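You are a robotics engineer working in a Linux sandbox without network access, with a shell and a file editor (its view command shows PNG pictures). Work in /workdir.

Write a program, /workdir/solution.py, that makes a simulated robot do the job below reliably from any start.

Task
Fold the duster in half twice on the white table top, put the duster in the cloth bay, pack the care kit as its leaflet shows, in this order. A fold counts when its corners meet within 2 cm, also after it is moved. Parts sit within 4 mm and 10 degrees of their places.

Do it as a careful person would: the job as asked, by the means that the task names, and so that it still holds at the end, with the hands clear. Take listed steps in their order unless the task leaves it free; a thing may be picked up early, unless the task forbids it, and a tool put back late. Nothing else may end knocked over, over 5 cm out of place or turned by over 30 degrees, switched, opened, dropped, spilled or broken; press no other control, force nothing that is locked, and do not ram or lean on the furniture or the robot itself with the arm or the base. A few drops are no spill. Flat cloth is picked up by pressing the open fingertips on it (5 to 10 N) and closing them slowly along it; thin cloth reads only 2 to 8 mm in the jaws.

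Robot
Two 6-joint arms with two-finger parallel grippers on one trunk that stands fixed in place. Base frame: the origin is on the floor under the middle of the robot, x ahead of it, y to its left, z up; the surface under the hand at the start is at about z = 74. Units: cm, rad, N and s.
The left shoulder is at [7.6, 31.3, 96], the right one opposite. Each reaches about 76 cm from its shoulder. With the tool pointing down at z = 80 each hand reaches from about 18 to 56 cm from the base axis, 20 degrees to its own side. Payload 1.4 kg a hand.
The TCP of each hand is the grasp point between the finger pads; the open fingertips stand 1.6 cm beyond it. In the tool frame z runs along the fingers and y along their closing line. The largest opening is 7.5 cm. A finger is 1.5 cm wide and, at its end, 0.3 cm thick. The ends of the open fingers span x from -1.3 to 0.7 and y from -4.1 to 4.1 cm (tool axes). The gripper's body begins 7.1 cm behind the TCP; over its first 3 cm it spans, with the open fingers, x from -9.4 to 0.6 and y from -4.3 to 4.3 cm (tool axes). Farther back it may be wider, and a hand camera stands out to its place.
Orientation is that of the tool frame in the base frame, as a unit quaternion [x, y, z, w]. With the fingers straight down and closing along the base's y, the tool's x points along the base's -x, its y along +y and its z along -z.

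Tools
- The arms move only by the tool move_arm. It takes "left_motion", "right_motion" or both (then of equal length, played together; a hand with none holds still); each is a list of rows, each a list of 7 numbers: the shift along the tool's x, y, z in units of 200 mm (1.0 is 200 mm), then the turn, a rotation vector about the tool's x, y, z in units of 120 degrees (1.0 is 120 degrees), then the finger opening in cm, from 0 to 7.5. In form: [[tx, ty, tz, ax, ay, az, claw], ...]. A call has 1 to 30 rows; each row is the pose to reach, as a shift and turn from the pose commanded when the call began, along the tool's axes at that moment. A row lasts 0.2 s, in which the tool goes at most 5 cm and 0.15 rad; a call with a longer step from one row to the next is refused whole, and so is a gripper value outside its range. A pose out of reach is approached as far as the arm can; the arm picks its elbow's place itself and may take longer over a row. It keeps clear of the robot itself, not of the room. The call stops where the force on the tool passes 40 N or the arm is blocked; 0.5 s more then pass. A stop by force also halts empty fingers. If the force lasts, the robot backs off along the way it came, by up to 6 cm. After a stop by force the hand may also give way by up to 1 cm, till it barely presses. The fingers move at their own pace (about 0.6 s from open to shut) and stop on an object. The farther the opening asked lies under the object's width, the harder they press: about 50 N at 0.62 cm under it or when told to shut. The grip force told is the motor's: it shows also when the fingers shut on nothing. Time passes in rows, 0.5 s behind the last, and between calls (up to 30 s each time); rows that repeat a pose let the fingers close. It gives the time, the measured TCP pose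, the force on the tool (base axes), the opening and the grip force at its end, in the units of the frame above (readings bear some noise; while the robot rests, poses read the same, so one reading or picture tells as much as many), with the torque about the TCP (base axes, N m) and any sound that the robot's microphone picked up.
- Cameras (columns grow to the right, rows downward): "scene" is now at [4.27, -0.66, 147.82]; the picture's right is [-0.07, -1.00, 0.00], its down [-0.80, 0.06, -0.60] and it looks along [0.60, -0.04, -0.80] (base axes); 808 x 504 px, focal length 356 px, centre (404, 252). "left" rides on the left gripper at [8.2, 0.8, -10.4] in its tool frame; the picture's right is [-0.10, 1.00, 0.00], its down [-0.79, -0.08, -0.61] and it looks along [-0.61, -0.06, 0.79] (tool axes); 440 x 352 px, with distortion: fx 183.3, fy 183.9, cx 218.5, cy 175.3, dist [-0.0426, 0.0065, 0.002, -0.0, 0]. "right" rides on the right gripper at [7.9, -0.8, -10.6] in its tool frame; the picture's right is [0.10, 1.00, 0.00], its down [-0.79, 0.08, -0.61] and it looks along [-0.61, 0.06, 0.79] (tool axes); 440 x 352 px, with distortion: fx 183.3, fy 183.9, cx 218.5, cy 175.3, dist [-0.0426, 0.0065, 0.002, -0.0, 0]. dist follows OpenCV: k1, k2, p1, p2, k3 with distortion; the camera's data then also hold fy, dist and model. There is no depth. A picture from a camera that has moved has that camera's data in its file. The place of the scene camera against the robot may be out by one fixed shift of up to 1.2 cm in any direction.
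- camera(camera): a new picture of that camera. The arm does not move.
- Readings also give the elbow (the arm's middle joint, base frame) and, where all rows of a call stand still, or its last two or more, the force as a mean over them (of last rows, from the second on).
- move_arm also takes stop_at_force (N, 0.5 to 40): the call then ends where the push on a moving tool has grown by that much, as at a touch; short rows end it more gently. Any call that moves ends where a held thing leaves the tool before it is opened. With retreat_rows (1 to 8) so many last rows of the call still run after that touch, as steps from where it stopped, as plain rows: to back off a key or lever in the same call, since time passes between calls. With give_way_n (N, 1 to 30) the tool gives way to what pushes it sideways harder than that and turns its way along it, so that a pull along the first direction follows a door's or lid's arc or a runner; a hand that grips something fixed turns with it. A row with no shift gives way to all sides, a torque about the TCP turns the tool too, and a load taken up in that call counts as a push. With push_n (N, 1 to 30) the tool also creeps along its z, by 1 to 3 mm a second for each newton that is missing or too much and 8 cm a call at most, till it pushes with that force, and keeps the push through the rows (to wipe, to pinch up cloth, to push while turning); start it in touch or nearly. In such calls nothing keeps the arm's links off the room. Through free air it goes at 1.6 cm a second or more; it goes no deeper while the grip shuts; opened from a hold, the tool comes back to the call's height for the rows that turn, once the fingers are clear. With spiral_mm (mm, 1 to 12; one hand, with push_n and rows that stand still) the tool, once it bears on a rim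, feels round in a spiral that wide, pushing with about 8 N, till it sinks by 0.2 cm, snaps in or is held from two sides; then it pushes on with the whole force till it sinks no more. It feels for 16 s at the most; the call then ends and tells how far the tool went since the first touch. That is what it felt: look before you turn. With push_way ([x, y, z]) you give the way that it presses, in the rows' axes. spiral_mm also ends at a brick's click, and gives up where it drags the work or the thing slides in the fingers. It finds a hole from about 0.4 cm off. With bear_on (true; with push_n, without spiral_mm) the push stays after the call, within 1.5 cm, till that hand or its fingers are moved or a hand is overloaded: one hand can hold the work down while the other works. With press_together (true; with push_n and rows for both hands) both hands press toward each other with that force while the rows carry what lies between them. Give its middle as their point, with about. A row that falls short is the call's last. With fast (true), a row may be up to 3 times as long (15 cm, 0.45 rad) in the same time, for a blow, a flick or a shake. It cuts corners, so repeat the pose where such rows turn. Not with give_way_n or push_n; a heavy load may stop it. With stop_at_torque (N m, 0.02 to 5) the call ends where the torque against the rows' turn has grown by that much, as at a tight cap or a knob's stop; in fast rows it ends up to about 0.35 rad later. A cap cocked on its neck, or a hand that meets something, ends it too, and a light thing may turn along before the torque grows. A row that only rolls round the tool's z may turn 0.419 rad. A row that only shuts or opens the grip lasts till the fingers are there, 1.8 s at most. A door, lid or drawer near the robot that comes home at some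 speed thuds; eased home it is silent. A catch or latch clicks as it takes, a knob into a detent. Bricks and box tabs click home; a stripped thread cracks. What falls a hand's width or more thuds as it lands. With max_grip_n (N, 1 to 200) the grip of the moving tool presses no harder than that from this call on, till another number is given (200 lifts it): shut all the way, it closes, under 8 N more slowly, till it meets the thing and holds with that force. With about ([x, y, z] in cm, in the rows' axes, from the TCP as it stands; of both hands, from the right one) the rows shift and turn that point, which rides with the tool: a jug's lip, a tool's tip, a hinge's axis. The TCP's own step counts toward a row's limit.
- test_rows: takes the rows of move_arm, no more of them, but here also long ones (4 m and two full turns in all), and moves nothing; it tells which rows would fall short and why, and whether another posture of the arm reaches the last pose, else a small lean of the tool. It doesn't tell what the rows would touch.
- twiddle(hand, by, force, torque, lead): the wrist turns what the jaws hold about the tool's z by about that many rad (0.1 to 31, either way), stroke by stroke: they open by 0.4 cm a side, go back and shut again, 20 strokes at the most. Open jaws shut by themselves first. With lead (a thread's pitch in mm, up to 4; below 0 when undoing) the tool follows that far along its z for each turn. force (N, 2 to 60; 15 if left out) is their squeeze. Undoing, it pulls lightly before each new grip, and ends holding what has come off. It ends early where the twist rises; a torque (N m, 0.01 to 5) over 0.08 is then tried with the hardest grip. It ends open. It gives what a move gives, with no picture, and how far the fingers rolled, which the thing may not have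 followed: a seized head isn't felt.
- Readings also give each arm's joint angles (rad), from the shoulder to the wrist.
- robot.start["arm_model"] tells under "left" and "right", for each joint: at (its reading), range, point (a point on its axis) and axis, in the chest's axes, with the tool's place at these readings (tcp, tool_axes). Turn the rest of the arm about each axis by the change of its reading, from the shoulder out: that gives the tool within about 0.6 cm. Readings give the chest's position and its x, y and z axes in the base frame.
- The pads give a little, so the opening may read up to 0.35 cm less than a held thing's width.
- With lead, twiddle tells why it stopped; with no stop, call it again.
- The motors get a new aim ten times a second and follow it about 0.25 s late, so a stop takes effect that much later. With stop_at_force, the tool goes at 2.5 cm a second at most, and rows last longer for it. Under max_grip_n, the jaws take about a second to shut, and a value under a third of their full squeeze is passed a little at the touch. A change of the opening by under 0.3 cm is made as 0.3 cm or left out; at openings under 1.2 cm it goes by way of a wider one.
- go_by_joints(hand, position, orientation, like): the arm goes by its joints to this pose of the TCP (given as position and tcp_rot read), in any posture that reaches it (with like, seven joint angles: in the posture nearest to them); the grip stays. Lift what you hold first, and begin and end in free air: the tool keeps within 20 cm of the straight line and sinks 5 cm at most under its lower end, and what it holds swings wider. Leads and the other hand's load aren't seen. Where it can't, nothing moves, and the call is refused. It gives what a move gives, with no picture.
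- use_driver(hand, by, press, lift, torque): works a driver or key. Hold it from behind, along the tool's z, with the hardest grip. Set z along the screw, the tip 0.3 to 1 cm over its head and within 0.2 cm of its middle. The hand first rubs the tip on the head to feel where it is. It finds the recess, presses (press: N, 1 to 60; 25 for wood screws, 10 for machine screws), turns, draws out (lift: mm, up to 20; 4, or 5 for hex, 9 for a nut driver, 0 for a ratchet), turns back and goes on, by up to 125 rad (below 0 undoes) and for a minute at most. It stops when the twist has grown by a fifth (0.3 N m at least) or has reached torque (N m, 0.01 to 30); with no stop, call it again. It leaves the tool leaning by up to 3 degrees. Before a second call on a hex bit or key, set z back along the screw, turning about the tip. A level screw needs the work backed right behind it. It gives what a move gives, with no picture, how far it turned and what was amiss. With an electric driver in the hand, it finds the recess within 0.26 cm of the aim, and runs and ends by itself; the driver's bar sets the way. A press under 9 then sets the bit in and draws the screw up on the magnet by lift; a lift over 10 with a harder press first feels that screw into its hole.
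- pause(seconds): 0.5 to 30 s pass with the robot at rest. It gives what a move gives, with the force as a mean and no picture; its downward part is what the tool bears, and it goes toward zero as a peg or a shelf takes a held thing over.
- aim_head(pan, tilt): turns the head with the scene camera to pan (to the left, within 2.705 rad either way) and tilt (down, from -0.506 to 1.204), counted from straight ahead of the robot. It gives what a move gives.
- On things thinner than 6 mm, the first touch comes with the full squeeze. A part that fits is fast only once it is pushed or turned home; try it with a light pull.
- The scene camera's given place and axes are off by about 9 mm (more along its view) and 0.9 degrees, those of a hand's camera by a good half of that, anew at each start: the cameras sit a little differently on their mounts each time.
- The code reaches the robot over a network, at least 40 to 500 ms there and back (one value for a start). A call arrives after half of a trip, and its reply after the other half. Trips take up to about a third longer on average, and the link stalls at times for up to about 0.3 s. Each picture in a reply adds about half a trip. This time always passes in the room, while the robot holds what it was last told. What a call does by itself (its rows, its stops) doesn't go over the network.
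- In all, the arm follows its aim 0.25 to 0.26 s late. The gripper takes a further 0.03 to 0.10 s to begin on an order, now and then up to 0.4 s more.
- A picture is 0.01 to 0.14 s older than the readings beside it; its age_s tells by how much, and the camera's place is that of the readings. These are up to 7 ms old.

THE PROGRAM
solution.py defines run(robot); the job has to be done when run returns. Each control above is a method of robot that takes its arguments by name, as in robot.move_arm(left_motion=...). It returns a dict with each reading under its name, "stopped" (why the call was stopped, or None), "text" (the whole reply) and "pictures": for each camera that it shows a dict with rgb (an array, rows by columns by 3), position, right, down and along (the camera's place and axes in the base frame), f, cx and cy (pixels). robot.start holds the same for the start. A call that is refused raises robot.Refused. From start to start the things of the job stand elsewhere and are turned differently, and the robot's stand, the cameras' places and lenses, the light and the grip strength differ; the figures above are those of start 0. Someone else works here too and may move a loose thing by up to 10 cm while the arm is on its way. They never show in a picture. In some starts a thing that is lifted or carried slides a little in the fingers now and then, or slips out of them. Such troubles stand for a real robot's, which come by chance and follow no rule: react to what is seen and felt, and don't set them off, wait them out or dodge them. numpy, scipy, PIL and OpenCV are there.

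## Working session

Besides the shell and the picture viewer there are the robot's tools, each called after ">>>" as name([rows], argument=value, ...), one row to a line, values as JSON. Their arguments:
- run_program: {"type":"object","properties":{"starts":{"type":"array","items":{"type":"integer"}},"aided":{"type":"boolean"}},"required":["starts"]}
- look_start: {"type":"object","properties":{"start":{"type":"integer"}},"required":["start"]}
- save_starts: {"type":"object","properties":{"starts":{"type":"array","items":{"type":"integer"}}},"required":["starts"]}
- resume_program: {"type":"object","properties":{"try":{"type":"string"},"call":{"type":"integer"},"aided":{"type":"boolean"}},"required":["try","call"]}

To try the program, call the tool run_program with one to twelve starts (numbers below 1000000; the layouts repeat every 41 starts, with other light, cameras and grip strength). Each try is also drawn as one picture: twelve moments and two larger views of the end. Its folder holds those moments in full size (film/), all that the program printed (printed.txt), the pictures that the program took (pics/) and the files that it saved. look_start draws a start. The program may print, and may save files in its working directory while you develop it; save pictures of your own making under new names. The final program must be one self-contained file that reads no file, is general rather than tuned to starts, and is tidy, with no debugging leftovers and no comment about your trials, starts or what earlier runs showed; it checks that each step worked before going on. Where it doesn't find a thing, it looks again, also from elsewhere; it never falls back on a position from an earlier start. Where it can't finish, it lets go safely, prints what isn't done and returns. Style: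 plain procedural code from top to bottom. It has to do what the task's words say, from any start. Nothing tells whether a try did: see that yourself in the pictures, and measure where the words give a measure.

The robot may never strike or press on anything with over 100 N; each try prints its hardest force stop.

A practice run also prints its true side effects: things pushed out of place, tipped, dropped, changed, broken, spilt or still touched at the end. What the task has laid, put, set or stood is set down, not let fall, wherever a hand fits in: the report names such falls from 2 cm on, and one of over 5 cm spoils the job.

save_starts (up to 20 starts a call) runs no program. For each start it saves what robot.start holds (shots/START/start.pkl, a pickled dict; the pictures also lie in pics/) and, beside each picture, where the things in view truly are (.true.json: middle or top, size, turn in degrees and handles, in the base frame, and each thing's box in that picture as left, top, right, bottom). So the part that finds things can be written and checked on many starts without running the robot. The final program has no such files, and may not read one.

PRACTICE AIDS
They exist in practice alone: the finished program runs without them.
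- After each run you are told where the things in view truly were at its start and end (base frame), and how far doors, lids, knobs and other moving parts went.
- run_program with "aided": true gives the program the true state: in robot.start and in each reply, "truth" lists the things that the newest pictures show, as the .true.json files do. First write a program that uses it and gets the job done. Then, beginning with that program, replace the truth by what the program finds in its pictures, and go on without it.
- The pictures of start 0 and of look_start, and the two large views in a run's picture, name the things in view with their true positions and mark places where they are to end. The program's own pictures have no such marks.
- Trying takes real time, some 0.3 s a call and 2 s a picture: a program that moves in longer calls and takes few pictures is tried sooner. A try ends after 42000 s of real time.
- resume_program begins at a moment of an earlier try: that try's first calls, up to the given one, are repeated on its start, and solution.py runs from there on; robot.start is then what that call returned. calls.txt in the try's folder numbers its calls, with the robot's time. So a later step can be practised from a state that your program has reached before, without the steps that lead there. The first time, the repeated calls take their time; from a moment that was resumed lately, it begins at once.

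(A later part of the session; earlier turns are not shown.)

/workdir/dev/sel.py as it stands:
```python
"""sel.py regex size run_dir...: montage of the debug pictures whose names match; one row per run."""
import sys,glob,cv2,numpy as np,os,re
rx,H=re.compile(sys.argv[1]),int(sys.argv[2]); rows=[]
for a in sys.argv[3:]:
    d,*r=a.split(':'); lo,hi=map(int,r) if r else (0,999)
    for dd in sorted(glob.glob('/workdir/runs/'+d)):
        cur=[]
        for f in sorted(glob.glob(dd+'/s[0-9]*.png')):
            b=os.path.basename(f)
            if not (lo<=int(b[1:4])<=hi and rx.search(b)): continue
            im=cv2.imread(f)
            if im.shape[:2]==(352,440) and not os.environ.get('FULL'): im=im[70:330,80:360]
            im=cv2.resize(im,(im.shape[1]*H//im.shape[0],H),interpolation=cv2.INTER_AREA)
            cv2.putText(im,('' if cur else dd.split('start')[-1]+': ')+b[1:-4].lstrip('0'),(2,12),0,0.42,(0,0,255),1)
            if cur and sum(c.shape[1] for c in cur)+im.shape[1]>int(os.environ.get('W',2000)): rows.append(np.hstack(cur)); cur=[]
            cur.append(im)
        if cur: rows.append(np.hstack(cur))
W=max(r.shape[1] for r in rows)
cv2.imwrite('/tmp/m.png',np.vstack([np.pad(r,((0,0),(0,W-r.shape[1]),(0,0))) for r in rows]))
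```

```bash
cd /workdir/dev; sed -n 1,330p d_parts.py
```

```text
# ---------------------------------------------------------------- what stands where

SEEN = 0.3


def find_table(view):
    """The middle of the table top: its outline is tried round about the caddy and the duster."""
    spots = grid(S["caddy"][0][:2] + [0, 18], S["caddy"][0][:2] + [26, 46], 0.5)
    return best_pose(TABLE, [view], spots, TABLE_Z, [np.eye(3)])[1][0][:2]


def block(low, high):
    """An obstacle (pose, half sizes, is round) that is square to the base frame."""
    low, high = np.array(low, float), np.array(high, float)
    return ((low + high) / 2, np.eye(3)), (high - low) / 2, False


def obstacles(without=()):
    """Everything that a hand has to keep off, by name."""
    x, y = S["table"]
    things = {name: (pose, PARTS[name]["size"] / 2, PARTS[name]["round"]) for name, pose in S["parts"].items()}
    things["caddy"] = (raised(S["caddy"], 1.55), np.append(CADDY_HALF, 1.55), False)
    things["bay"] = (chain(S["caddy"], (np.array([BAY_X, 0, 2.0]), np.eye(3))), np.array([11.0, 11.0, 2.0]), False)
    things["plate"] = block((-20, -PLATE[1], 78), PLATE - [0.5, 0, 0.5])
    things["leaflet"] = block((x + 8, y - 54, 70), (x + 34, y + 1, 101))
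    things["next table"] = block((0, y + 61, 70), (x + 40, y + 120, 78))
    if S["duster"] is not None:
        things["duster"] = S["duster"]
    return {name: thing for name, thing in things.items() if name not in without}


def distances(points, thing):
    (p, R), half, is_round = thing
    q = (points - p) @ R
    over = np.abs(q) - half
    if is_round:
        over = np.stack([np.hypot(q[..., 0], q[..., 1]) - half[0], over[..., 2]], -1)
    return np.linalg.norm(np.maximum(over, 0), axis=-1) + np.minimum(over.max(-1), 0)


def clearance(points, things):
    return min(float(distances(points, thing).min()) for thing in things.values())


def hand_points(opening):
    """Points on the fingers, the gripper's body and its camera, in tool axes."""
    body = [[-4.4 + 5 * math.cos(a), 5 * math.sin(a), z] for a in np.arange(10) * math.pi / 5
            for z in (-7.1, -10.0, -14.0, -18.0)]
    rail = [[x, y, -7.1] for x in (0.6, -2.0, -4.5, -7.0) for y in np.linspace(-7, 7, 7)]
    camera = [[8.6 + x, y, -11.4 + z] for x in (-1.7, 1.7) for y in (-2.2, 0, 2.2) for z in (-1.7, 1.7)]
    return np.vstack([finger_points(opening, 1), finger_points(opening, -1), body, rail, camera, [[4.0, 0, -11.0]]])


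def placed(points, pose):
    return pose[0] + points @ pose[1].T


def table_spots(step, border):
    x, y = S["table"]
    return grid((max(x - 34 + border, 17), y - 59 + border), (x + 34 - border, y + 59 - border), step)


def is_upright(pose):
    return pose[1][2, 2] > 0.95


def search_part(name, views, near=None, stands=False):
    """Looks for the part in these pictures wherever nothing else is known to be. Gives its support and pose."""
    spots = table_spots(0.5, 1.5)
    if near is not None:
        spots = spots[np.linalg.norm(spots - near[:2], axis=1) < 6]
    places = np.column_stack([spots, np.full(len(spots), TABLE_Z + 1)])
    things = obstacles((name, "duster", "plate", "caddy", "bay"))
    free = np.min([distances(places, thing) - 2 * (key == "leaflet") for key, thing in things.items()], 0) > 0.3
    x, y, _ = ((places - S["caddy"][0]) @ S["caddy"][1]).T
    on_caddy = (np.abs(x) < CADDY_HALF[0]) & (np.abs(y) < CADDY_HALF[1])
    levels = [(TABLE_Z, ~on_caddy)]
    if not stands:
        levels += [(TABLE_Z + FOAM_Z, on_caddy & (x < BAY_X - BAY_HALF)), (TABLE_Z + 0.9, on_caddy & (x > BAY_X - BAY_HALF))]
    found = [(0.0, None)]
    for level, there in levels:
        for fallen in (False,) if stands else (False, True):
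            if (free & there).any():
                score, pose = find_part(name, views, spots[free & there], level, fallen)
                found.append((score - 0.04 * fallen - 0.1 * (level > TABLE_Z), pose))
    print("search", name, len(views), *["%.2f %s" % (a, b[0].round(1)) for a, b in found if b and a > 0.2], S["truth"].get(TN[name], {}).get("centre"))  # DEV
    return max(found, key=lambda pair: pair[0])


def overviews(spot, hand=None):
    """Two pictures of the spot by a hand's camera, from well above everything and from either side."""
    hand, views = hand or ("left" if spot[1] > -5 else "right"), []
    park(other_hand(hand))
    for side in (-0.4, 0.4):
        reach = np.clip(norm(spot[:2] - BASE[hand][:2]) - 4, 24, 42)
        p = at(BASE[hand][:2] + reach * heading(bearing(hand, spot) - side / 2), 93.0)
        p[0] = max(p[0], 27.0)
        here = S["aim"][hand]
        travel({hand: [with_room(hand, raised(here, max(0.0, 93 - here[0][2]))),
                       (p, tool(bearing(hand, spot) + side, 0.1 if reach > 30 else -0.1))]})
        views.append(look(hand))
    return views


def locate(name):
    """Finds a part that is not where it was thought to be: from the head, then from close by with a hand's camera."""
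    last = S["parts"].pop(name, None)
    park("left", "right")
    views = [look("scene")]
    middle = at(S["table"] + [-10, 25], TABLE_Z)
    spots = [None, S.pop("lost at", middle if last is None else last[0]), middle, middle - [0, 35, 0],
             middle + [-14, 12, 0], S["caddy"][0], middle + [22, 10, 0]]
    for spot in spots:
        if spot is not None:
            views += overviews(spot)
        score, pose = search_part(name, views)
        if score > 0.25:
            close = overviews(pose[0])
            score, pose = search_part(name, views[:1] + close, pose[0])
            if score > 0.42:
                S["parts"][name] = pose
                return
            views += close
    raise Failed(f"the part '{name}' is not to be found")


def check_parts():
    """Looks whether the loose parts still stand where they were, and finds those again that have been moved."""
    view = look("scene")
    for name, (p, R) in list(S["parts"].items()):
        places = np.column_stack([grid(p[:2] - 1.2, p[:2] + 1.2, 0.3), np.full(81, p[2])])
        score = float(support(PARTS[name], [view], places, R).max())
        before, at_the_time = S["shown"].get(name, (0.0, p))
        S["shown"][name] = (score, p)
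        if name not in S["packed"] and score < 0.4 * before and norm(p - at_the_time) < 0.5:
            print("moved?", name, score, before)  # DEV
            del S["shown"][name]
            locate(name)


# ---------------------------------------------------------------- planning a part's move

GRIP_HEIGHT = {"pot": 5.2, "tin": 4.65, "bottle": 6.2, "cork": 6.0, **{stick: 5.7 for stick in STICKS}}


def grasp_of(name, pitch, crosswise):
    """The tool's pose in the part's frame, and how wide the part is between the fingers.
    At full stretch only the fingertips take it."""
    size, R = PARTS[name]["size"], tool(math.pi / 2 * crosswise, pitch)
    short = 0.22 * size[crosswise] * (pitch > 1.0)
    pad = at(-short * heading(math.pi / 2 * crosswise), GRIP_HEIGHT[name] - 1.0 - size[2] / 2)
    return (pad - R @ [-0.3, 0, 1.0], R), size[1 - crosswise]


def variants(name, pose):
    """The poses in which the part looks the same."""
    count = 24 if PARTS[name]["round"] else 2 if name == "cork" else 4
    ends = [pose] if PARTS[name]["round"] or is_upright(pose) else [pose, (pose[0], pose[1] @ rot([math.pi, 0, 0]))]
    return [turned(end, 2 * math.pi * k / count) for end in ends for k in range(count)]


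def tool_on(pose, grasp):
    """The tool's pose for this grasp of a part at pose, with the fingertips kept off the table."""
    held_at = chain(pose, grasp)
    return raised(held_at, max(0.0, TABLE_Z + 0.35 - placed(finger_points(2, 1), held_at)[:, 2].min()))


def behind_plate(held_at, point):
    """Whether the robot's plate hides the point from the camera of a hand at this pose."""
    eye = placed(np.array([8.0, 0, -10.5]), held_at)
    x, y, _ = eye + (point - eye) * (eye[2] - PLATE[2]) / (eye[2] - point[2])
    return eye[2] > PLATE[2] and x < PLATE[0] + 1.2 and abs(y) < PLATE[1]


def easiest(hand, options, grasp, opening, things, limit=math.inf):
    """Of (cost, part's pose) options the cheapest at which the hand can hold the part, clear of everything."""
    ranked = []
    for cost, pose in options:
        held_at = tool_on(pose, grasp)
        q = motor_joints(hand, *held_at)
        spare = min((q - LOW).min(), (HIGH - q).min())
        if spare > 0.04 and abs(held_at[1][2, 1]) < 0.15:
            ranked.append((cost + 0.25 * abs(q[5]) + 0.3 * abs(q[4]) + 2 * max(0.0, 0.3 - spare), pose, held_at))
    best, points = None, hand_points(opening)
    for cost, pose, held_at in sorted(ranked, key=lambda entry: entry[0]):
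        if cost >= limit:
            break
        cloud = placed(points, held_at)
        room = min(clearance(cloud, things), cloud[:, 2].min() - TABLE_Z + 0.5)
        cost += 0.8 * max(0.0, 1.5 - room)
        cost += 0.4 * behind_plate(held_at, pose[0] - 2 * UP)
        if room > 0.3 and cost < limit and has_room(hand, held_at):
            best, limit = (cost, pose), cost
    return best


def plan_move(hand, name, goals, pitches, without=()):
    """The best way for a hand to take the part and set it at one of the (cost, pose) goals, or None."""
    things, best = obstacles((name, "duster", *without)), None
    starts = [(0.0, pose) for pose in variants(name, S["parts"][name])]
    if PARTS[name]["round"] and is_upright(starts[0][1]):
        starts.append((0.0, (starts[0][1][0], rot([0, 0, bearing(hand, starts[0][1][0])]))))
    for pitch in sorted(np.radians(pitches), key=abs):
        for crosswise in (0, 1) if name == "cork" else (0,):
            grasp, width = grasp_of(name, pitch, crosswise)
            limit = (best["cost"] if best else math.inf) - abs(pitch)
            start = easiest(hand, starts, grasp, min(width + 2.0, OPEN), things, limit)
            goal = start and easiest(hand, goals, grasp, width + 0.8, things, limit - start[0])
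            if goal:
                best = {"hand": hand, "name": name, "cost": abs(pitch) + start[0] + goal[0], "grasp": grasp,
                        "width": width, "start": start[1], "goal": goal[1], "pitch": pitch}
    return best


def standing_places(name, hand, wanted, allowed):
    """(cost, pose) for standing the part on free table at one of the allowed spots, cheaper near wanted."""
    spots = table_spots(2.0, 5.5)
    spots = spots[allowed(spots) & (spots[:, 0] > 27) & (np.linalg.norm(spots - BASE[hand][:2], axis=1) < 56)]
    places = np.column_stack([spots, np.full(len(spots), TABLE_Z + 2)])
    room = np.min([distances(places, thing) for thing in obstacles((name,)).values()], 0) - PARTS[name]["size"][0] / 2
    costs = np.where(room > 2.5, 0.06 * np.linalg.norm(spots - wanted, axis=1) + 0.3 * np.maximum(0, 6 - room), np.inf)
    order = [i for i in np.argsort(costs) if np.isfinite(costs[i])]
    z = TABLE_Z + PARTS[name]["size"][2] / 2
    return [(costs[i], (at(spots[i], z), rot([0, 0, bearing(hand, spots[i]) + turn])))
            for i in order[:10] + order[10::12] for turn in (0, 0.75, -0.75, math.pi / 2, -math.pi / 2)]


# ---------------------------------------------------------------- moving a part

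def way_over(hand, goal, load=None):
    """The hand's way to goal: empty over the top of everything, with a load (its points) as low as is safe."""
    points, things = hand_points(S["grip"][hand]), obstacles()
    points = points if load is None else np.vstack([points, load])
    ends = (S["aim"][hand], goal)
    for level in np.arange(TABLE_Z + (13 if load is None else 2.5), TABLE_Z + 15, 1.5):
        way = [raised(pose, max(0.0, level - placed(points, pose)[:, 2].min())) for pose in ends]
        way[1:1] = [(at([30, pose[0][1]], pose[0][2]), pose[1]) for pose in way
                    if pose[0][0] < 29 and abs(pose[0][1]) < 48 and norm(goal[0][:2] - ends[0][0][:2]) > 6]
        frames = frames_along({hand: way}, 2.0)[len(frames_along({hand: way[:1]}, 2.0)):]
        if all(clearance(placed(points, frame[hand][:2]), things) > 1.4 for frame in frames):
            break
    return [raised(ends[0], 1.0), with_room(hand, way[0]), *way[1:-1], with_room(hand, way[-1]), goal]


def go_over(hand, goal, load=None):
    return travel({hand: way_over(hand, goal, load)})


def settle(hand, goal, step=2.0):
    """Moves to goal and takes up once what the soft joints leave between the command and the pose."""
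    whole = straight(hand, *goal, step=step)
    behind = goal[0] - S["pose"][hand][0]
    if whole and 0.12 < norm(behind) < 1.0:
        whole = straight(hand, goal[0] + behind, goal[1])
    return whole


def closer_look(name, view, pose, radius):
    """The part's pose in a hand's picture if it still rests the same way near pose, or is hidden there; else None."""
    shape = PARTS[name]
    if behind_plate(view["tool"], pose[0]):
        return pose
    turns = [0.0] if shape["round"] and is_upright(pose) else np.arange(-0.3, 0.31, 0.15)
    score, found = best_pose(shape, [view], grid(pose[0][:2] - radius, pose[0][:2] + radius, 0.2), pose[0][2],
                             [rot([0, 0, turn]) @ pose[1] for turn in turns], shaded=True)
    keep(view, name + "_look", shapes=[(shape, found)] if found else [])  # DEV
    print("look", name, "%.2f" % score, found and found[0] - pose[0], S["truth"].get(TN[name], {}).get("centre"))  # DEV
    return found if score > SEEN else None


def take(plan):
    """Grips the part as planned. Gives its pose in the tool's frame, or None if it was not there or not gripped."""
    hand, name, grasp, pose = plan["hand"], plan["name"], plan["grasp"], plan["start"]
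    S["grip"][hand] = min(plan["width"] + 2.0, OPEN)
    top = placed(PARTS[name]["edges"][0], pose)[:, 2].max()
    above = top + 1.0 - placed(finger_points(2, 1), tool_on(pose, grasp))[:, 2].min()
    if not go_over(hand, raised(tool_on(pose, grasp), above)):
        return None
    for radius, height in ((1.6, above), (0.6, 0.0)):
        seen = closer_look(name, look(hand), pose, radius)
        if seen is None:
            straight(hand, *raised(S["aim"][hand], above - height))
            return None
        pose = S["parts"][name] = seen
        goal = tool_on(pose, grasp)
        if height and norm(goal[0][:2] - S["pose"][hand][0][:2]) > 0.3:
            straight(hand, *raised(goal, height))
        if (height or norm(goal[0] - S["pose"][hand][0]) > 0.15) and not settle(hand, goal):
            straight(hand, *raised(S["aim"][hand], above))
            return None
    set_grip([hand], [plan["width"] + 0.8, plan["width"] + 0.3, 0.0, 0.0])
    st(hand, "gripped")  # DEV
    if not holds(plan):
        let_go_of(plan)
        return None
    view = look(hand)
    return in_hand(plan, view, centred(name, chain(inverse(view["tool"]), pose)))


def centred(name, held):
    """The part's pose in the tool's frame once the pads have centred and squared it."""
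    p, R = held
    closing = R[1] * [1, 1, 0] if PARTS[name]["round"] else np.round(R[1])
    return p * [1, 0, 1], rot(np.cross(R @ unit(closing), [0, 1, 0])) @ R


def holds(plan):
    return abs(gap(plan["hand"]) - plan["width"]) < 0.7


def let_go_of(plan, by=1.6):
    """Opens the fingers and lifts them clear of the part."""
    hand = plan["hand"]
    set_grip([hand], [min(plan["width"] + extra, OPEN) for extra in (0.3, by, by)])
    travel({hand: [raised(S["aim"][hand], 4.0 if plan["name"] != "bottle" else 8.0)]}, step=2.0)


def in_hand(plan, view, held):
    """The part's pose in the tool's frame as this picture shows it; it can slide or swing between the pads."""
    shape, down = PARTS[plan["name"]], -view["tool"][1][2] * [1, 0, 1]
    views = [dict(unhidden(view, placed(held[0], view["tool"])), pose=S["fix"][plan["hand"]]["mount"])]
    slides = np.array([down * slide + [x, 0, 0] for x, slide in grid((-0.15, 0.0), (0.15, 1.8), 0.15)])
    best = (float(support(shape, views, held[0][None], held[1], shaded=True)[0]) + 0.08, held)
    for swing in (0.0, -0.06, 0.06, -0.13, 0.13, -0.22, 0.22):
        p, R = chain((TIP / 2, rot([0, swing, 0])), (held[0] - TIP / 2, held[1]))
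        scores = support(shape, views, p + slides, R, shaded=True) - 0.1 * np.linalg.norm(slides, axis=1)
        p, R = fit_pose(shape, views, (p + slides[scores.argmax()], R), [0.06, 0.02, 0.1, 0, 0.02, 0.005], (2, 1.5))
        score = support(shape, views, p[None], R, shaded=True)[0] - 0.12 * norm(p - held[0]) - 0.6 * abs(swing)
```

```bash
cd /workdir/dev; sed -n 330,670p d_parts.py
```

```text
        score = support(shape, views, p[None], R, shaded=True)[0] - 0.12 * norm(p - held[0]) - 0.6 * abs(swing)
        best = max(best, (float(score), (p, R)), key=lambda pair: pair[0])
    print("in hand", "%.2f" % best[0], held[0], best[1][0] - held[0], np.degrees(rotvec(best[1][1] @ held[1].T)))  # DEV
    return best[1]


def carry(plan, held, goal):
    """Carries the part till it is at the pose goal. Tells whether it is still in the hand."""
    hand, name = plan["hand"], plan["name"]
    S["parts"].pop(name, None)
    load = placed(PARTS[name]["edges"][0][::4], held)
    for _ in range(2):
        if go_over(hand, chain(goal, inverse(held)), load) and holds(plan):
            return True
        if not holds(plan):
            break
    S["lost at"] = S["pose"][hand][0]
    return False


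def stand(plan, held):
    """Carries the part to its goal on the table and sets it down."""
    hand, name, goal = plan["hand"], plan["name"], plan["goal"]
    if not carry(plan, held, raised(goal, 2.0)):
        return False
    held = in_hand(plan, look(hand), held)
    travel({hand: [chain(raised(goal, height), inverse(held)) for height in (1.0, 0.4, 0.0, -0.3)]}, step=1.0)
    st(hand, "stood")  # DEV
    S["parts"][name] = (at(chain(S["pose"][hand], held)[0], goal[0][2]), goal[1])
    let_go_of(plan)
    return True


def shift_part(hand, name, wanted, allowed):
    """Stands the part elsewhere, first moving a part that is in the way. Tells whether there was a way to try."""
    pitches = (-45, -30, -15, 0, 10, 20, 30, 40, 48, 53, 57, 58.5, 63)
    goals = standing_places(name, hand, wanted, allowed)
    plan = plan_move(hand, name, goals, pitches)
    loose = [other for other in S["parts"] if other != name and other not in S["packed"]]
    unhindered = plan or plan_move(hand, name, goals, pitches, loose)
    if plan is None and unhindered:
        cloud, spot = placed(hand_points(OPEN), tool_on(unhindered["start"], unhindered["grasp"])), S["parts"][name][0]
        for other in sorted(loose, key=lambda other: distances(cloud, obstacles()[other]).min())[:3]:
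            goals = standing_places(other, hand, S["table"] + [-15, 48], lambda spots: (
                np.linalg.norm(spots[:, None] - cloud[::8, :2], axis=2).min(1) > 8) & (spots[:, 1] > spot[1]))
            plan = plan or plan_move(hand, other, goals, pitches)
    if plan is None:
        return False
    if hand == "left" and S["aim"]["right"][0][1] > -25 or hand == "right" and S["aim"]["left"][0][1] < 45:
        park(other_hand(hand))
    print("shift", hand, plan["name"], "pitch %.0f cost %.2f" % (np.degrees(plan["pitch"]), plan["cost"]), plan["start"][0], plan["goal"][0])  # DEV
    held = take(plan)
    if held is None or not stand(plan, held):
        put_back(plan, held) if held is not None and holds(plan) else locate(plan["name"])
    return True


# ---------------------------------------------------------------- packing

POCKET_PITCHES = (0, 5, 10, 15, 20, -8, -15)
LAST_BIT = 1.05


def pocket_pose(name):
    x, y = ROUND_POCKETS[name][:2] if name in ROUND_POCKETS else (FRONT_ROW_X, S["stick pockets"].get(name, 0.0))
    seat = np.array([x, y, FLOOR_Z + PARTS[name]["size"][2] / 2])
    return chain(S["caddy"], (seat, rot([0, 0, math.pi / 2])))


def pocket_goals(name):
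    """The part's poses in its pocket; for want of room it may be let go to slide down the last bit by itself."""
    return [(0.5 * short, raised(pose, short)) for pose in variants(name, pocket_pose(name))
            for short in ((0.0, LAST_BIT) if name in STICKS else (0.0,))]


def pockets_in_reach(shift):
    """Whether, with the caddy shifted so, the right hand could set each part in next to the earlier ones."""
    actual = {key: S[key] for key in ("caddy", "parts")}
    S.update(caddy=(S["caddy"][0] + at(shift, 0), S["caddy"][1]), parts={})
    for name in PARTS:
        grasps = (grasp_of(name, pitch, crosswise) for pitch in np.radians(POCKET_PITCHES)
                  for crosswise in ((0, 1) if name == "cork" else (0,)))
        if not any(easiest("right", pocket_goals(name), grasp, width + 0.8, obstacles()) for grasp, width in grasps):
            print("pocket out of reach", name, shift)  # DEV
            break
        S["parts"][name] = pocket_pose(name)
    all_in = len(S["parts"]) == len(PARTS)
    S.update(actual)
    return all_in


def locate_caddy():
    """Finds the caddy anew; the packed parts have gone along with it."""
    park("right")
    views = [look("scene")]
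    score, pose = find_caddy(views)
    if score < SEEN or norm(pose[0] - S["caddy"][0]) > 0.5:
        spot = (S["caddy"] if score < SEEN else pose)[0]
        score, pose = find_caddy(views + overviews(spot, "right"))
        if score < SEEN:
            raise Failed("the caddy is not to be found")
        S["caddy"] = pose
        S["parts"].update({name: pocket_pose(name) for name in S["packed"]})
    print("caddy", score, pose[0], np.degrees(rotvec(pose[1])[2]), S["truth"].get("care kit caddy", {}).get("centre"))  # DEV


def push_caddy(wall, towards, yaw, pitch, distance):
    """Pushes on a point of the caddy's wall with both open fingertips; wall, towards and yaw are in its frame."""
    R, way = S["caddy"][1] @ tool(yaw, pitch), S["caddy"][1] @ at(heading(towards), 0)
    fingers = finger_points(OPEN, 1)[:16] @ R.T
    touch = placed(at(wall, 1.4), S["caddy"]) - way * (fingers @ way).max() - UP * fingers[:, 2].min()
    S["grip"]["right"] = OPEN
    if go_over("right", (touch - 1.2 * way + UP * 4, R)):
        straight("right", touch - 1.2 * way, step=1.5)
        straight("right", touch + way * distance, step=0.6)
        behind = float((S["aim"]["right"][0] - S["pose"]["right"][0]) @ way)
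        straight("right", touch + way * (distance + min(behind + 0.2, 2.2)), step=0.4, rest=1)
        st("right", "pushed")  # DEV
        straight("right", S["pose"]["right"][0] - 1.3 * way, step=1.0)
    locate_caddy()


def slide_caddy_sideways(y):
    for _ in range(3):
        by = y - S["caddy"][0][1]
        if abs(by) > 1.2:
            side = math.copysign(1, by)
            push_caddy((0, -side * CADDY_HALF[1]), side * math.pi / 2, -math.pi / 2, 0.0 if by > 0 else 0.6, abs(by))


def bring_pockets_in_reach():
    """Where the front pockets lie too close to the robot, pushes the empty caddy a little way off."""
    shifts = [(0, 0), (1.5, 0), (3, 0)] + [(3, -aside) for aside in (2.5, 5, 7.5, 10, 12.5)]
    ahead, aside = next((shift for shift in shifts if pockets_in_reach(np.array(shift) - [0.7, 0])), shifts[-1])
    print("shift caddy", ahead, aside)  # DEV
    slide_caddy_sideways(S["caddy"][0][1] + aside)
    if ahead:
        push_caddy((BAY_X + BAY_HALF, 0), 0.0, 0.0, 0.6, ahead)


def read_labels(views):
    """Which stick belongs in which pocket, from the colours of the labels in front of the pockets."""
    spots = placed(np.array([[LABEL_X, y, FOAM_Z] for y in STICK_POCKETS_Y]), S["caddy"])
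    votes = np.zeros((4, 4))
    for view in views:
        pixels = project(view, spots)
        votes += [sample(likeness(view, stick), pixels) * sample(view["free"], pixels, 0) for stick in STICKS]
    print("labels", votes)  # DEV
    return {STICKS[i]: STICK_POCKETS_Y[j] for i, j in zip(*linear_sum_assignment(-votes))}


def leaving_out(view, clouds):
    """The same picture without what these clouds of points cover."""
    covered = np.zeros_like(view["free"])
    for points in clouds:
        ahead = points[(points - view["pose"][0]) @ view["pose"][1][:, 2] > 1.0]
        if len(ahead):
            cv2.fillPoly(covered, [cv2.convexHull(np.int32(project(view, ahead) + 0.5))], 1)
    return dict(view, free=view["free"] * (1 - cv2.dilate(covered, np.ones((7, 7), np.uint8))))


def above_foam(name):
    return upper_part(PARTS[name], FOAM_Z - FLOOR_Z - PARTS[name]["size"][2] / 2 - 0.1)


def packed_clouds():
    return [placed(above_foam(name)["edges"][0], S["parts"][name]) for name in S["packed"]]


def unhidden(view, point):
    """The same picture without the packed parts that stand nearer to the camera than this point."""
    eye = view["pose"][0][:2]
    return leaving_out(view, [cloud for cloud in packed_clouds() if norm(cloud.mean(0)[:2] - eye) < norm(point[:2] - eye) - 1])


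def caddy_from(view):
    """The caddy's pose as this close picture shows it, or None if it is no longer there."""
    pose = fit_pose(CADDY, [view], S["caddy"], [0.5, 0.5, 0.2, 0.004, 0.004, 0.015], (7, 4, 2, 1.5))
    score = support(CADDY, [view], pose[0][None], pose[1], shaded=True)[0]
    print("caddy_from %.2f" % score)  # DEV
    return pose if score > 0.2 else None


def height_in_pocket(name, view):
    """How far above its seat the picture shows the part in its pocket, or None if it is not there."""
    view = unhidden(view, pocket_pose(name)[0])
    p, R = chain(caddy_from(leaving_out(view, packed_clouds())) or S["caddy"], chain(inverse(S["caddy"]), pocket_pose(name)))
    heights = np.arange(-0.3, 3.0, 0.15)
    scores = np.max([support(above_foam(name), [view], p + [x, y, 0] + heights[:, None] * UP, R, shaded=True)
                     for x, y in grid((-0.1, -0.1), (0.1, 0.1), 0.1)], 0) - 0.05 * np.maximum(heights - 0.3, 0)
    print("in pocket", name, "%.2f at %.2f" % (scores.max(), heights[scores.argmax()]), "low %.2f" % scores[:6].max())  # DEV
    keep(view, name + "_in", shapes=[(above_foam(name), (p + heights[scores.argmax()] * UP, R))])  # DEV
    return heights[scores.argmax()] if scores.max() > 0.15 else None


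# The way of a part's lowest corner into the pocket's corner: two shifts, the height over the foam, the share of tilt.
ENTRY = [(-0.25, -0.25, 0.7, 1), (-0.25, -0.25, 0.3, 1), (-0.25, -0.25, 0.0, 1), (-0.25, -0.25, -0.3, 1), (-0.25, -0.25, -0.5, 1),
         (0.0, -0.25, -0.55, 1), (0.3, -0.25, -0.55, 1), (0.6, -0.2, -0.55, 1), (0.45, 0.1, -0.6, 1),
         (0.35, 0.4, -0.6, 1), (0.3, 0.65, -0.65, 1), (0.3, 0.45, -0.8, 0.9), (0.3, 0.3, -1.0, 0.7),
         (0.2, 0.2, -1.2, 0.45), (0.1, 0.1, -1.4, 0.2), (0, 0, -1.6, 0), (0, 0, -1.6, 0)]


def entry_way(name, goal, lean):
    """The part's poses on the way into the pocket: tilted towards lean, its low corner is guided by the walls."""
    size = PARTS[name]["size"]
    corner = at(lean * size[:2] * (0.35 if PARTS[name]["round"] else 0.5), -size[2] / 2)
    tilt = np.cross(UP, at(lean * np.maximum(0.28 / size[:2], 0.05), 0))
    return [chain(goal, (corner + at(lean * [a, b], FOAM_Z - FLOOR_Z + height) - rot(tilt * share) @ corner,
                         rot(tilt * share))) for a, b, height, share in ENTRY]


def leans_for(plan, held, goal):
    """The sides towards which the hand has room to tilt the part, the best first."""
    hand, things, ranked = plan["hand"], obstacles((plan["name"],)), []
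    for lean in np.array([(1, 1), (-1, -1), (1, -1), (-1, 1)]):
        way = [chain(pose, inverse(held)) for pose in entry_way(plan["name"], goal, lean)[::3]]
        room = min(clearance(placed(hand_points(plan["width"]), pose), things) for pose in way)
        if room > 0.2 and min(margin(hand, *pose) for pose in way) > 0.02 and accepted({hand: way[1:4]}):
            ranked.append((-min(room, 1.0), len(ranked), lean))
    print("leans", ranked)  # DEV
    return [lean for _, _, lean in sorted(ranked)] or [np.zeros(2)]


def line_up(plan, held, seat, lean):
    """Brings the part to the start of its way in by the hand's camera. Gives the tool's way and the part's hold."""
    hand, name = plan["hand"], plan["name"]
    held = in_hand(plan, look(hand), held)
    for _ in range(4):
        view = look(hand)
        caddy = caddy_from(leaving_out(view, packed_clouds() + [placed(PARTS[name]["edges"][0], chain(view["tool"], held))]))
        if caddy is None:
            return None, held
        way = [chain(pose, inverse(held)) for pose in entry_way(name, chain(caddy, seat), lean)]
        off = np.append(way[0][0] - view["tool"][0], rotvec(way[0][1] @ view["tool"][1].T))
        keep(view, name + "_servo", shapes=[(CADDY, caddy), (PARTS[name], chain(view["tool"], held))], k=2)  # DEV
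        T = S["truth"]  # DEV
        if TN[name] in T and "care kit caddy" in T:  # DEV
            print("servo", name, off[:3], np.degrees(off[3:]), "caddy", caddy[0] - S["caddy"][0], "err", np.array(T[TN[name]]["centre"]) - T["care kit caddy"]["centre"] + [0, 0, 1.7] - chain(view["tool"], held)[0] + caddy[0], T["care kit caddy"]["centre"])  # DEV
        if norm(off[:3] * [1, 1, 0.5]) < 0.18 and norm(off[3:]) < 0.025:
            break
        straight(hand, *nudged(S["aim"][hand], off))
    return way, held


def insert(plan, held):
    """Carries the part over its pocket and sets it in. Tells whether it is in; if not, it may still be held."""
    hand, name, depth = plan["hand"], plan["name"], FOAM_Z - FLOOR_Z
    goal = (pocket_pose(name)[0], plan["goal"][1])
    seat, rest = chain(inverse(S["caddy"]), goal), LAST_BIT - (plan["goal"][0] - goal[0])[2]
    if not carry(plan, held, raised(goal, depth + 1.6)):
        return False
    for lean in (leans_for(plan, held, goal) * 6)[:6]:
        way, held = line_up(plan, held, seat, lean)
        if way is None:
            break
        lag = 0.5 * (S["aim"][hand][0] - S["pose"][hand][0])
        play(rows_through([{hand: (p + lag, R, 0.0)} for p, R in way[1:]]))
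        above = S["pose"][hand][0][2] - way[-1][0][2]
        st(hand, "entered %s %.2f" % (lean, above))  # DEV
        if holds(plan) and above < 0.7:
            if rest > 0.5:
                straight(hand, *raised(S["aim"][hand], -rest - 0.45), step=0.5, rest=1)
                st(hand, "home %.2f" % (S["pose"][hand][0][2] - way[-1][0][2] + rest))  # DEV
            let_go_of(plan, 0.9)
            return True
        if not holds(plan):
            S["lost at"] = S["pose"][hand][0]
            break
        straight(hand, *raised(way[-1], 3.2))
    return False


def put_back(plan, held):
    """Stands a part that could not be brought to its goal on free table."""
    hand, name = plan["hand"], plan["name"]
    goals = standing_places(name, hand, S["pose"][hand][0][:2], lambda spots: spots[:, 1] > S["caddy"][0][1])
    choice = easiest(hand, goals, plan["grasp"], plan["width"] + 0.8, obstacles((name,)))
    if choice is None or not stand(dict(plan, goal=choice[1]), held):
        if holds(plan):
            raise Failed(f"there is no way to set the part '{name}' down")
        locate(name)


def handy(spots):
    """Which of these spots the right hand reaches with its fingers straight down."""
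    return (np.linalg.norm(spots - BASE["right"][:2], axis=1) < 46) & (spots[:, 1] > S["caddy"][0][1])


def pack(name):
    """Gets the part into its pocket; the left hand first passes it over where the right one cannot reach it."""
    relay = np.array([max(30.0, S["table"][0] - 27), -8.0])
    for _ in range(10):
        park("left")
        if S["aim"]["right"][0][1] > S["caddy"][0][1] + 12:
            park("right")
        check_parts()
        plan = plan_move("right", name, pocket_goals(name), POCKET_PITCHES)
        if plan is None:
            hands = ("left", "right") if S["parts"][name][0][1] > 3 else ("right", "left")
            if not any(shift_part(hand, name, relay - [0, 8 * (hand == "right")], handy) for hand in hands):
                locate(name)
            continue
        print("insert", name, "pitch %.0f cost %.2f" % (np.degrees(plan["pitch"]), plan["cost"]), plan["start"][0], np.degrees(angle_of(-chain(plan["goal"], plan["grasp"])[1][:, 0])).round(), plan["goal"][0][2] - pocket_pose(name)[0][2])  # DEV
        held = take(plan)
        if held is not None and insert(plan, held):
            height = height_in_pocket(name, look("right"))
            if height is None:
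                heights = [height_in_pocket(name, view) for view in overviews(pocket_pose(name)[0], "right")]
                height = min((height for height in heights if height is not None), default=None)
            S["parts"][name] = raised(pocket_pose(name), height or 0.0)
            if height is not None and height < 0.7:
                S["parts"][name] = pocket_pose(name)
                S["packed"].append(name)
                return
            if height is None:
                locate(name)
        elif held is not None and holds(plan):
            put_back(plan, held)
            locate_caddy()
        else:
            locate(name)
    raise Failed(f"the part '{name}' is not in its pocket")


def survey_things(views):
    """Finds the caddy, the table and the parts in the survey's pictures."""
    views = [studied(view) for view in views]
    score, S["caddy"] = find_caddy([view for view in views if view["name"] != "left"])
    if score < SEEN:
        raise Failed("the caddy is not to be found")
    S.update(table=find_table(views[0]), parts={}, packed=[], shown={}, duster=None)
    S["stick pockets"] = read_labels([view for view in views if view["name"] == "right"])
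    print("caddy", score, S["caddy"][0], "table", S["table"], S["stick pockets"])  # DEV
    for name in PARTS:
        score, pose = search_part(name, [view for view in views if view["name"] != "right"], stands=True)
        if score > SEEN:
            S["parts"][name] = pose
        if score < 0.45:
            locate(name)
```

```bash
cd /workdir/dev; ls ../runs/093_start7 ../runs/092_start7 ../runs/091_start7 | head -80; cat ../runs/093_start7/log.txt | cut -c1-260
```

```text
../runs/091_start7:
calls.txt
film
film.png
log.txt
pics
printed.txt
s001_Tloop.png
s002_left_corner.png
s003_right_corner.png
s004_closingleft.png
s005_closingright.png
s006_closingleft.png
s007_closingright.png
s008_closingleft.png
s009_closingright.png
s010_left_lifted.png
s011_right_lifted.png
solution.py

../runs/092_start7:
calls.txt
film
film.png
log.txt
pics
printed.txt
s001_Tloop.png
s002_left_corner.png
s003_right_corner.png
s004_closingleft.png
s005_closingright.png
s006_closingleft.png
s007_closingright.png
s008_closingleft.png
s009_closingright.png
s010_left_lifted.png
s011_right_lifted.png
solution.py

../runs/093_start7:
calls.txt
film
film.png
log.txt
pics
printed.txt
s001_Tloop.png
s002_Tloop.png
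s003_right_corner.png
s004_left_h4.png
s005_Th4.png
s006_left_h4.png
s007_Th4.png
s008_left_h7.png
s009_Th7.png
s010_left_h9.png
s011_Th9.png
solution.py
state_moved.pkl
 509.3 REACH 0.8 0.0 0 ['26:0.80X', '29:0.82X', '32:0.85ok', '35:0.88ok', '38:0.91ok', '41:0.94ok'] low 0.0 [-0.94  0.78  1.93 -0.11  0.62  0.81]
 509.3 REACH 0.8 0.0 -0.35 ['26:0.63X', '29:0.65X', '32:0.69ok', '35:0.75ok', '38:0.81ok', '41:0.88ok'] low 0.0 [-0.89  0.7   2.17 -0.45  0.38  1.17]
 509.3 REACH 0.8 0.3 0 ['26:0.55X', '29:0.58X', '32:0.63ok', '35:0.69ok', '38:0.76ok', '41:0.84ok'] low -0.1 [-0.86  0.68  2.22 -0.55  0.33  0.98]
 509.3 REACH 0.8 0.3 -0.35 ['26:0.37X', '29:0.42ok', '32:0.48ok', '35:0.55ok', '38:0.64ok', '41:0.73ok'] low -0.1 [-0.75  0.65  2.33 -0.67 -0.    1.29]
 509.3 REACH 0.8 0.6 0 ['26:0.30X', '29:0.35X', '32:0.41ok', '35:0.48ok', '38:0.57ok', '41:0.63ok'] low -0.3 [-0.72  0.68  2.4  -0.89 -0.03  1.09]
 509.3 REACH 0.8 0.6 -0.35 ['26:0.23X', '29:0.30ok', '32:0.38ok', '35:0.47ok', '38:0.57ok', '41:0.66ok'] low -0.3 [-0.59  0.67  2.37 -0.79 -0.42  1.39]
 509.3 REACH 1.0 0.3 0 ['26:0.52X', '29:0.53X', '32:0.57X', '35:0.61ok', '38:0.62ok', '41:0.64ok'] low -0.1 [-0.92  0.78  2.31 -0.9   0.48  1.07]
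 509.3 REACH 1.0 0.3 -0.35 ['26:0.25X', '29:0.24X', '32:0.27X', '35:0.31X', '38:0.37ok', '41:0.43ok'] low -0.1 [-0.79  0.76  2.44 -1.09  0.07  1.34]
 509.3 REACH 0.6 0.3 0 ['26:0.62ok', '29:0.67ok', '32:0.73ok', '35:0.80ok', '38:0.88ok', '41:0.98ok'] low -0.1 [-0.79  0.65  2.08 -0.23  0.18  0.93]
 509.3 REACH 0.6 0.3 -0.35 ['26:0.49X', '29:0.55ok', '32:0.63ok', '35:0.71ok', '38:0.80ok', '41:0.79ok'] low -0.1 [-0.72  0.62  2.15 -0.28 -0.08  1.27]
 509.3 top 1 loop ([[31.4, 6.7, 74.2], [57.5, -1.9, 74.7], [57.1, -1.7, 74.7], [31.2, 6.4, 74.2]], 0.5, 75.0) area 409 [27.5, 0.4, 27.1, 0.4, 27.0, 27.6]
 527.3 rubbed left p [39.23  0.33 75.8 ] aim [39.23  0.33 75.8 ] F [-1.2, 0.5, 4.3] T [0.0, 0.09, 0.0] gap 0.0 40.3 None
 527.3    off [-2.01  0.03 -0.1 ]
 527.3 rubbed right p [57.5  -4.36 75.91] aim [57.5  -4.36 75.91] F [1.4, 0.7, 4.5] T [-0.02, 0.07, -0.01] gap 0.0 42.9 None
 527.3    off [-0.99  0.09 -0.02]
 535.4 top 2 loop ([[35.8, 7.8, 74.4], [63.7, 1.7, 74.8], [63.2, 1.7, 74.7], [36.0, 7.8, 74.5]], 0.5, 74.8) area 412 [28.6, 0.5, 27.9, 0.2, 28.1, 28.4]
 535.4 STRIP (0.0 -0.2 0.1) (0.1 -0.5 0.1) (array([48.47, -2.35]), -0.21811675486107074, 29.325098037719727, 14.724809646606445)
 536.8 MARK moved
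 543.1 corner right 0.81 [32.56 -6.37] [-0.2  0.3] 0.00 (0, array([ 3.3, 13.9])) 
 547.6    bear right -0.85 9.4 [ 0.28 -0.12]
 548.8    bear right 0.96 8.6 [ 0.15 -0.03]
 550.0    bear right 1.00 10.0 [ 0.13 -0.03]
 551.1    bear right 0.88 7.9 [ 0.13 -0.02]
 552.3    bear right -0.52 7.1 [ 0.18 -0.07]
 553.5    bear right -0.21 9.4 [ 0.13 -0.02]
 558.1    shut [(0.26, 60.3)]
 559.3    pinch right [34.07 -4.81] down [ 0.13 -0.02  0.05] got [0.74 0.22 0.09] gap 0.26 59.8 (0, array([ 3.1, 14. ]))
 568.4 h4 ([[31.3, 5.7, 74.3], [60.1, 0.5, 74.8], [59.7, 0.6, 74.7], [31.4, 5.4, 74.4]], 0.48, 79.6) [29.3, 0.4, 28.7, 0.3, 28.9, 29.1] 6.01 tip [34.25  7.52 77.76]
 568.4 top 5 h4 ([[31.2, 5.7, 74.3], [60.1, 0.5, 74.8], [59.6, 0.6, 74.7], [31.4, 5.3, 74.4]], 0.48, 79.7) area False [29.4, 0.5, 28.6, 0.5, 28.9, 29.1]
 570.3 h4 ([[31.1, 5.5, 74.4], [59.9, 0.5, 74.8], [59.5, 0.6, 74.7], [31.4, 5.1, 74.5]], 0.47, 79.5) [29.2, 0.4, 28.5, 0.5, 28.8, 28.9] 6.01 tip [34.17  7.61 77.55]
 570.3 top 7 h4 ([[31.1, 5.5, 74.4], [59.9, 0.5, 74.8], [59.5, 0.6, 74.7], [31.4, 5.1, 74.5]], 0.47, 79.5) area False [29.2, 0.4, 28.5, 0.5, 28.8, 28.9]
 571.7 h7 ([[30.1, 3.0, 74.3], [58.8, 0.5, 74.8], [58.3, 0.6, 74.7], [30.5, 2.7, 74.5]], 0.44, 81.9) [28.8, 0.5, 27.9, 0.5, 28.3, 28.4] 6.01 tip [34.17  7.61 77.55]
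 571.7 top 9 h7 ([[30.1, 3.1, 74.4], [58.8, 0.5, 74.8], [58.3, 0.6, 74.7], [30.5, 2.8, 74.6]], 0.44, 81.9) area False [28.8, 0.5, 27.9, 0.5, 28.3, 28.4]
 573.0 h9 ([[30.2, -0.6, 74.3], [57.4, 0.6, 74.8], [57.0, 0.7, 74.7], [30.4, -0.7, 75.1]], 0.41, 84.0) [27.2, 0.4, 26.6, 0.8, 26.8, 27.0] 6.01 tip [34.17  7.61 77.55]
 573.0 top 11 h9 ([[30.4, -0.9, 74.2], [57.4, 0.6, 74.8], [57.0, 0.7, 74.7], [30.5, -0.9, 75.0]], 0.41, 84.0) area False [27.0, 0.4, 26.5, 0.8, 26.7, 26.9]
```

```bash
cd /workdir/dev; FULL=1 W=1800 python3 sel.py 'left_h|Th' 400 '093*'
```

```text
(no output)
```

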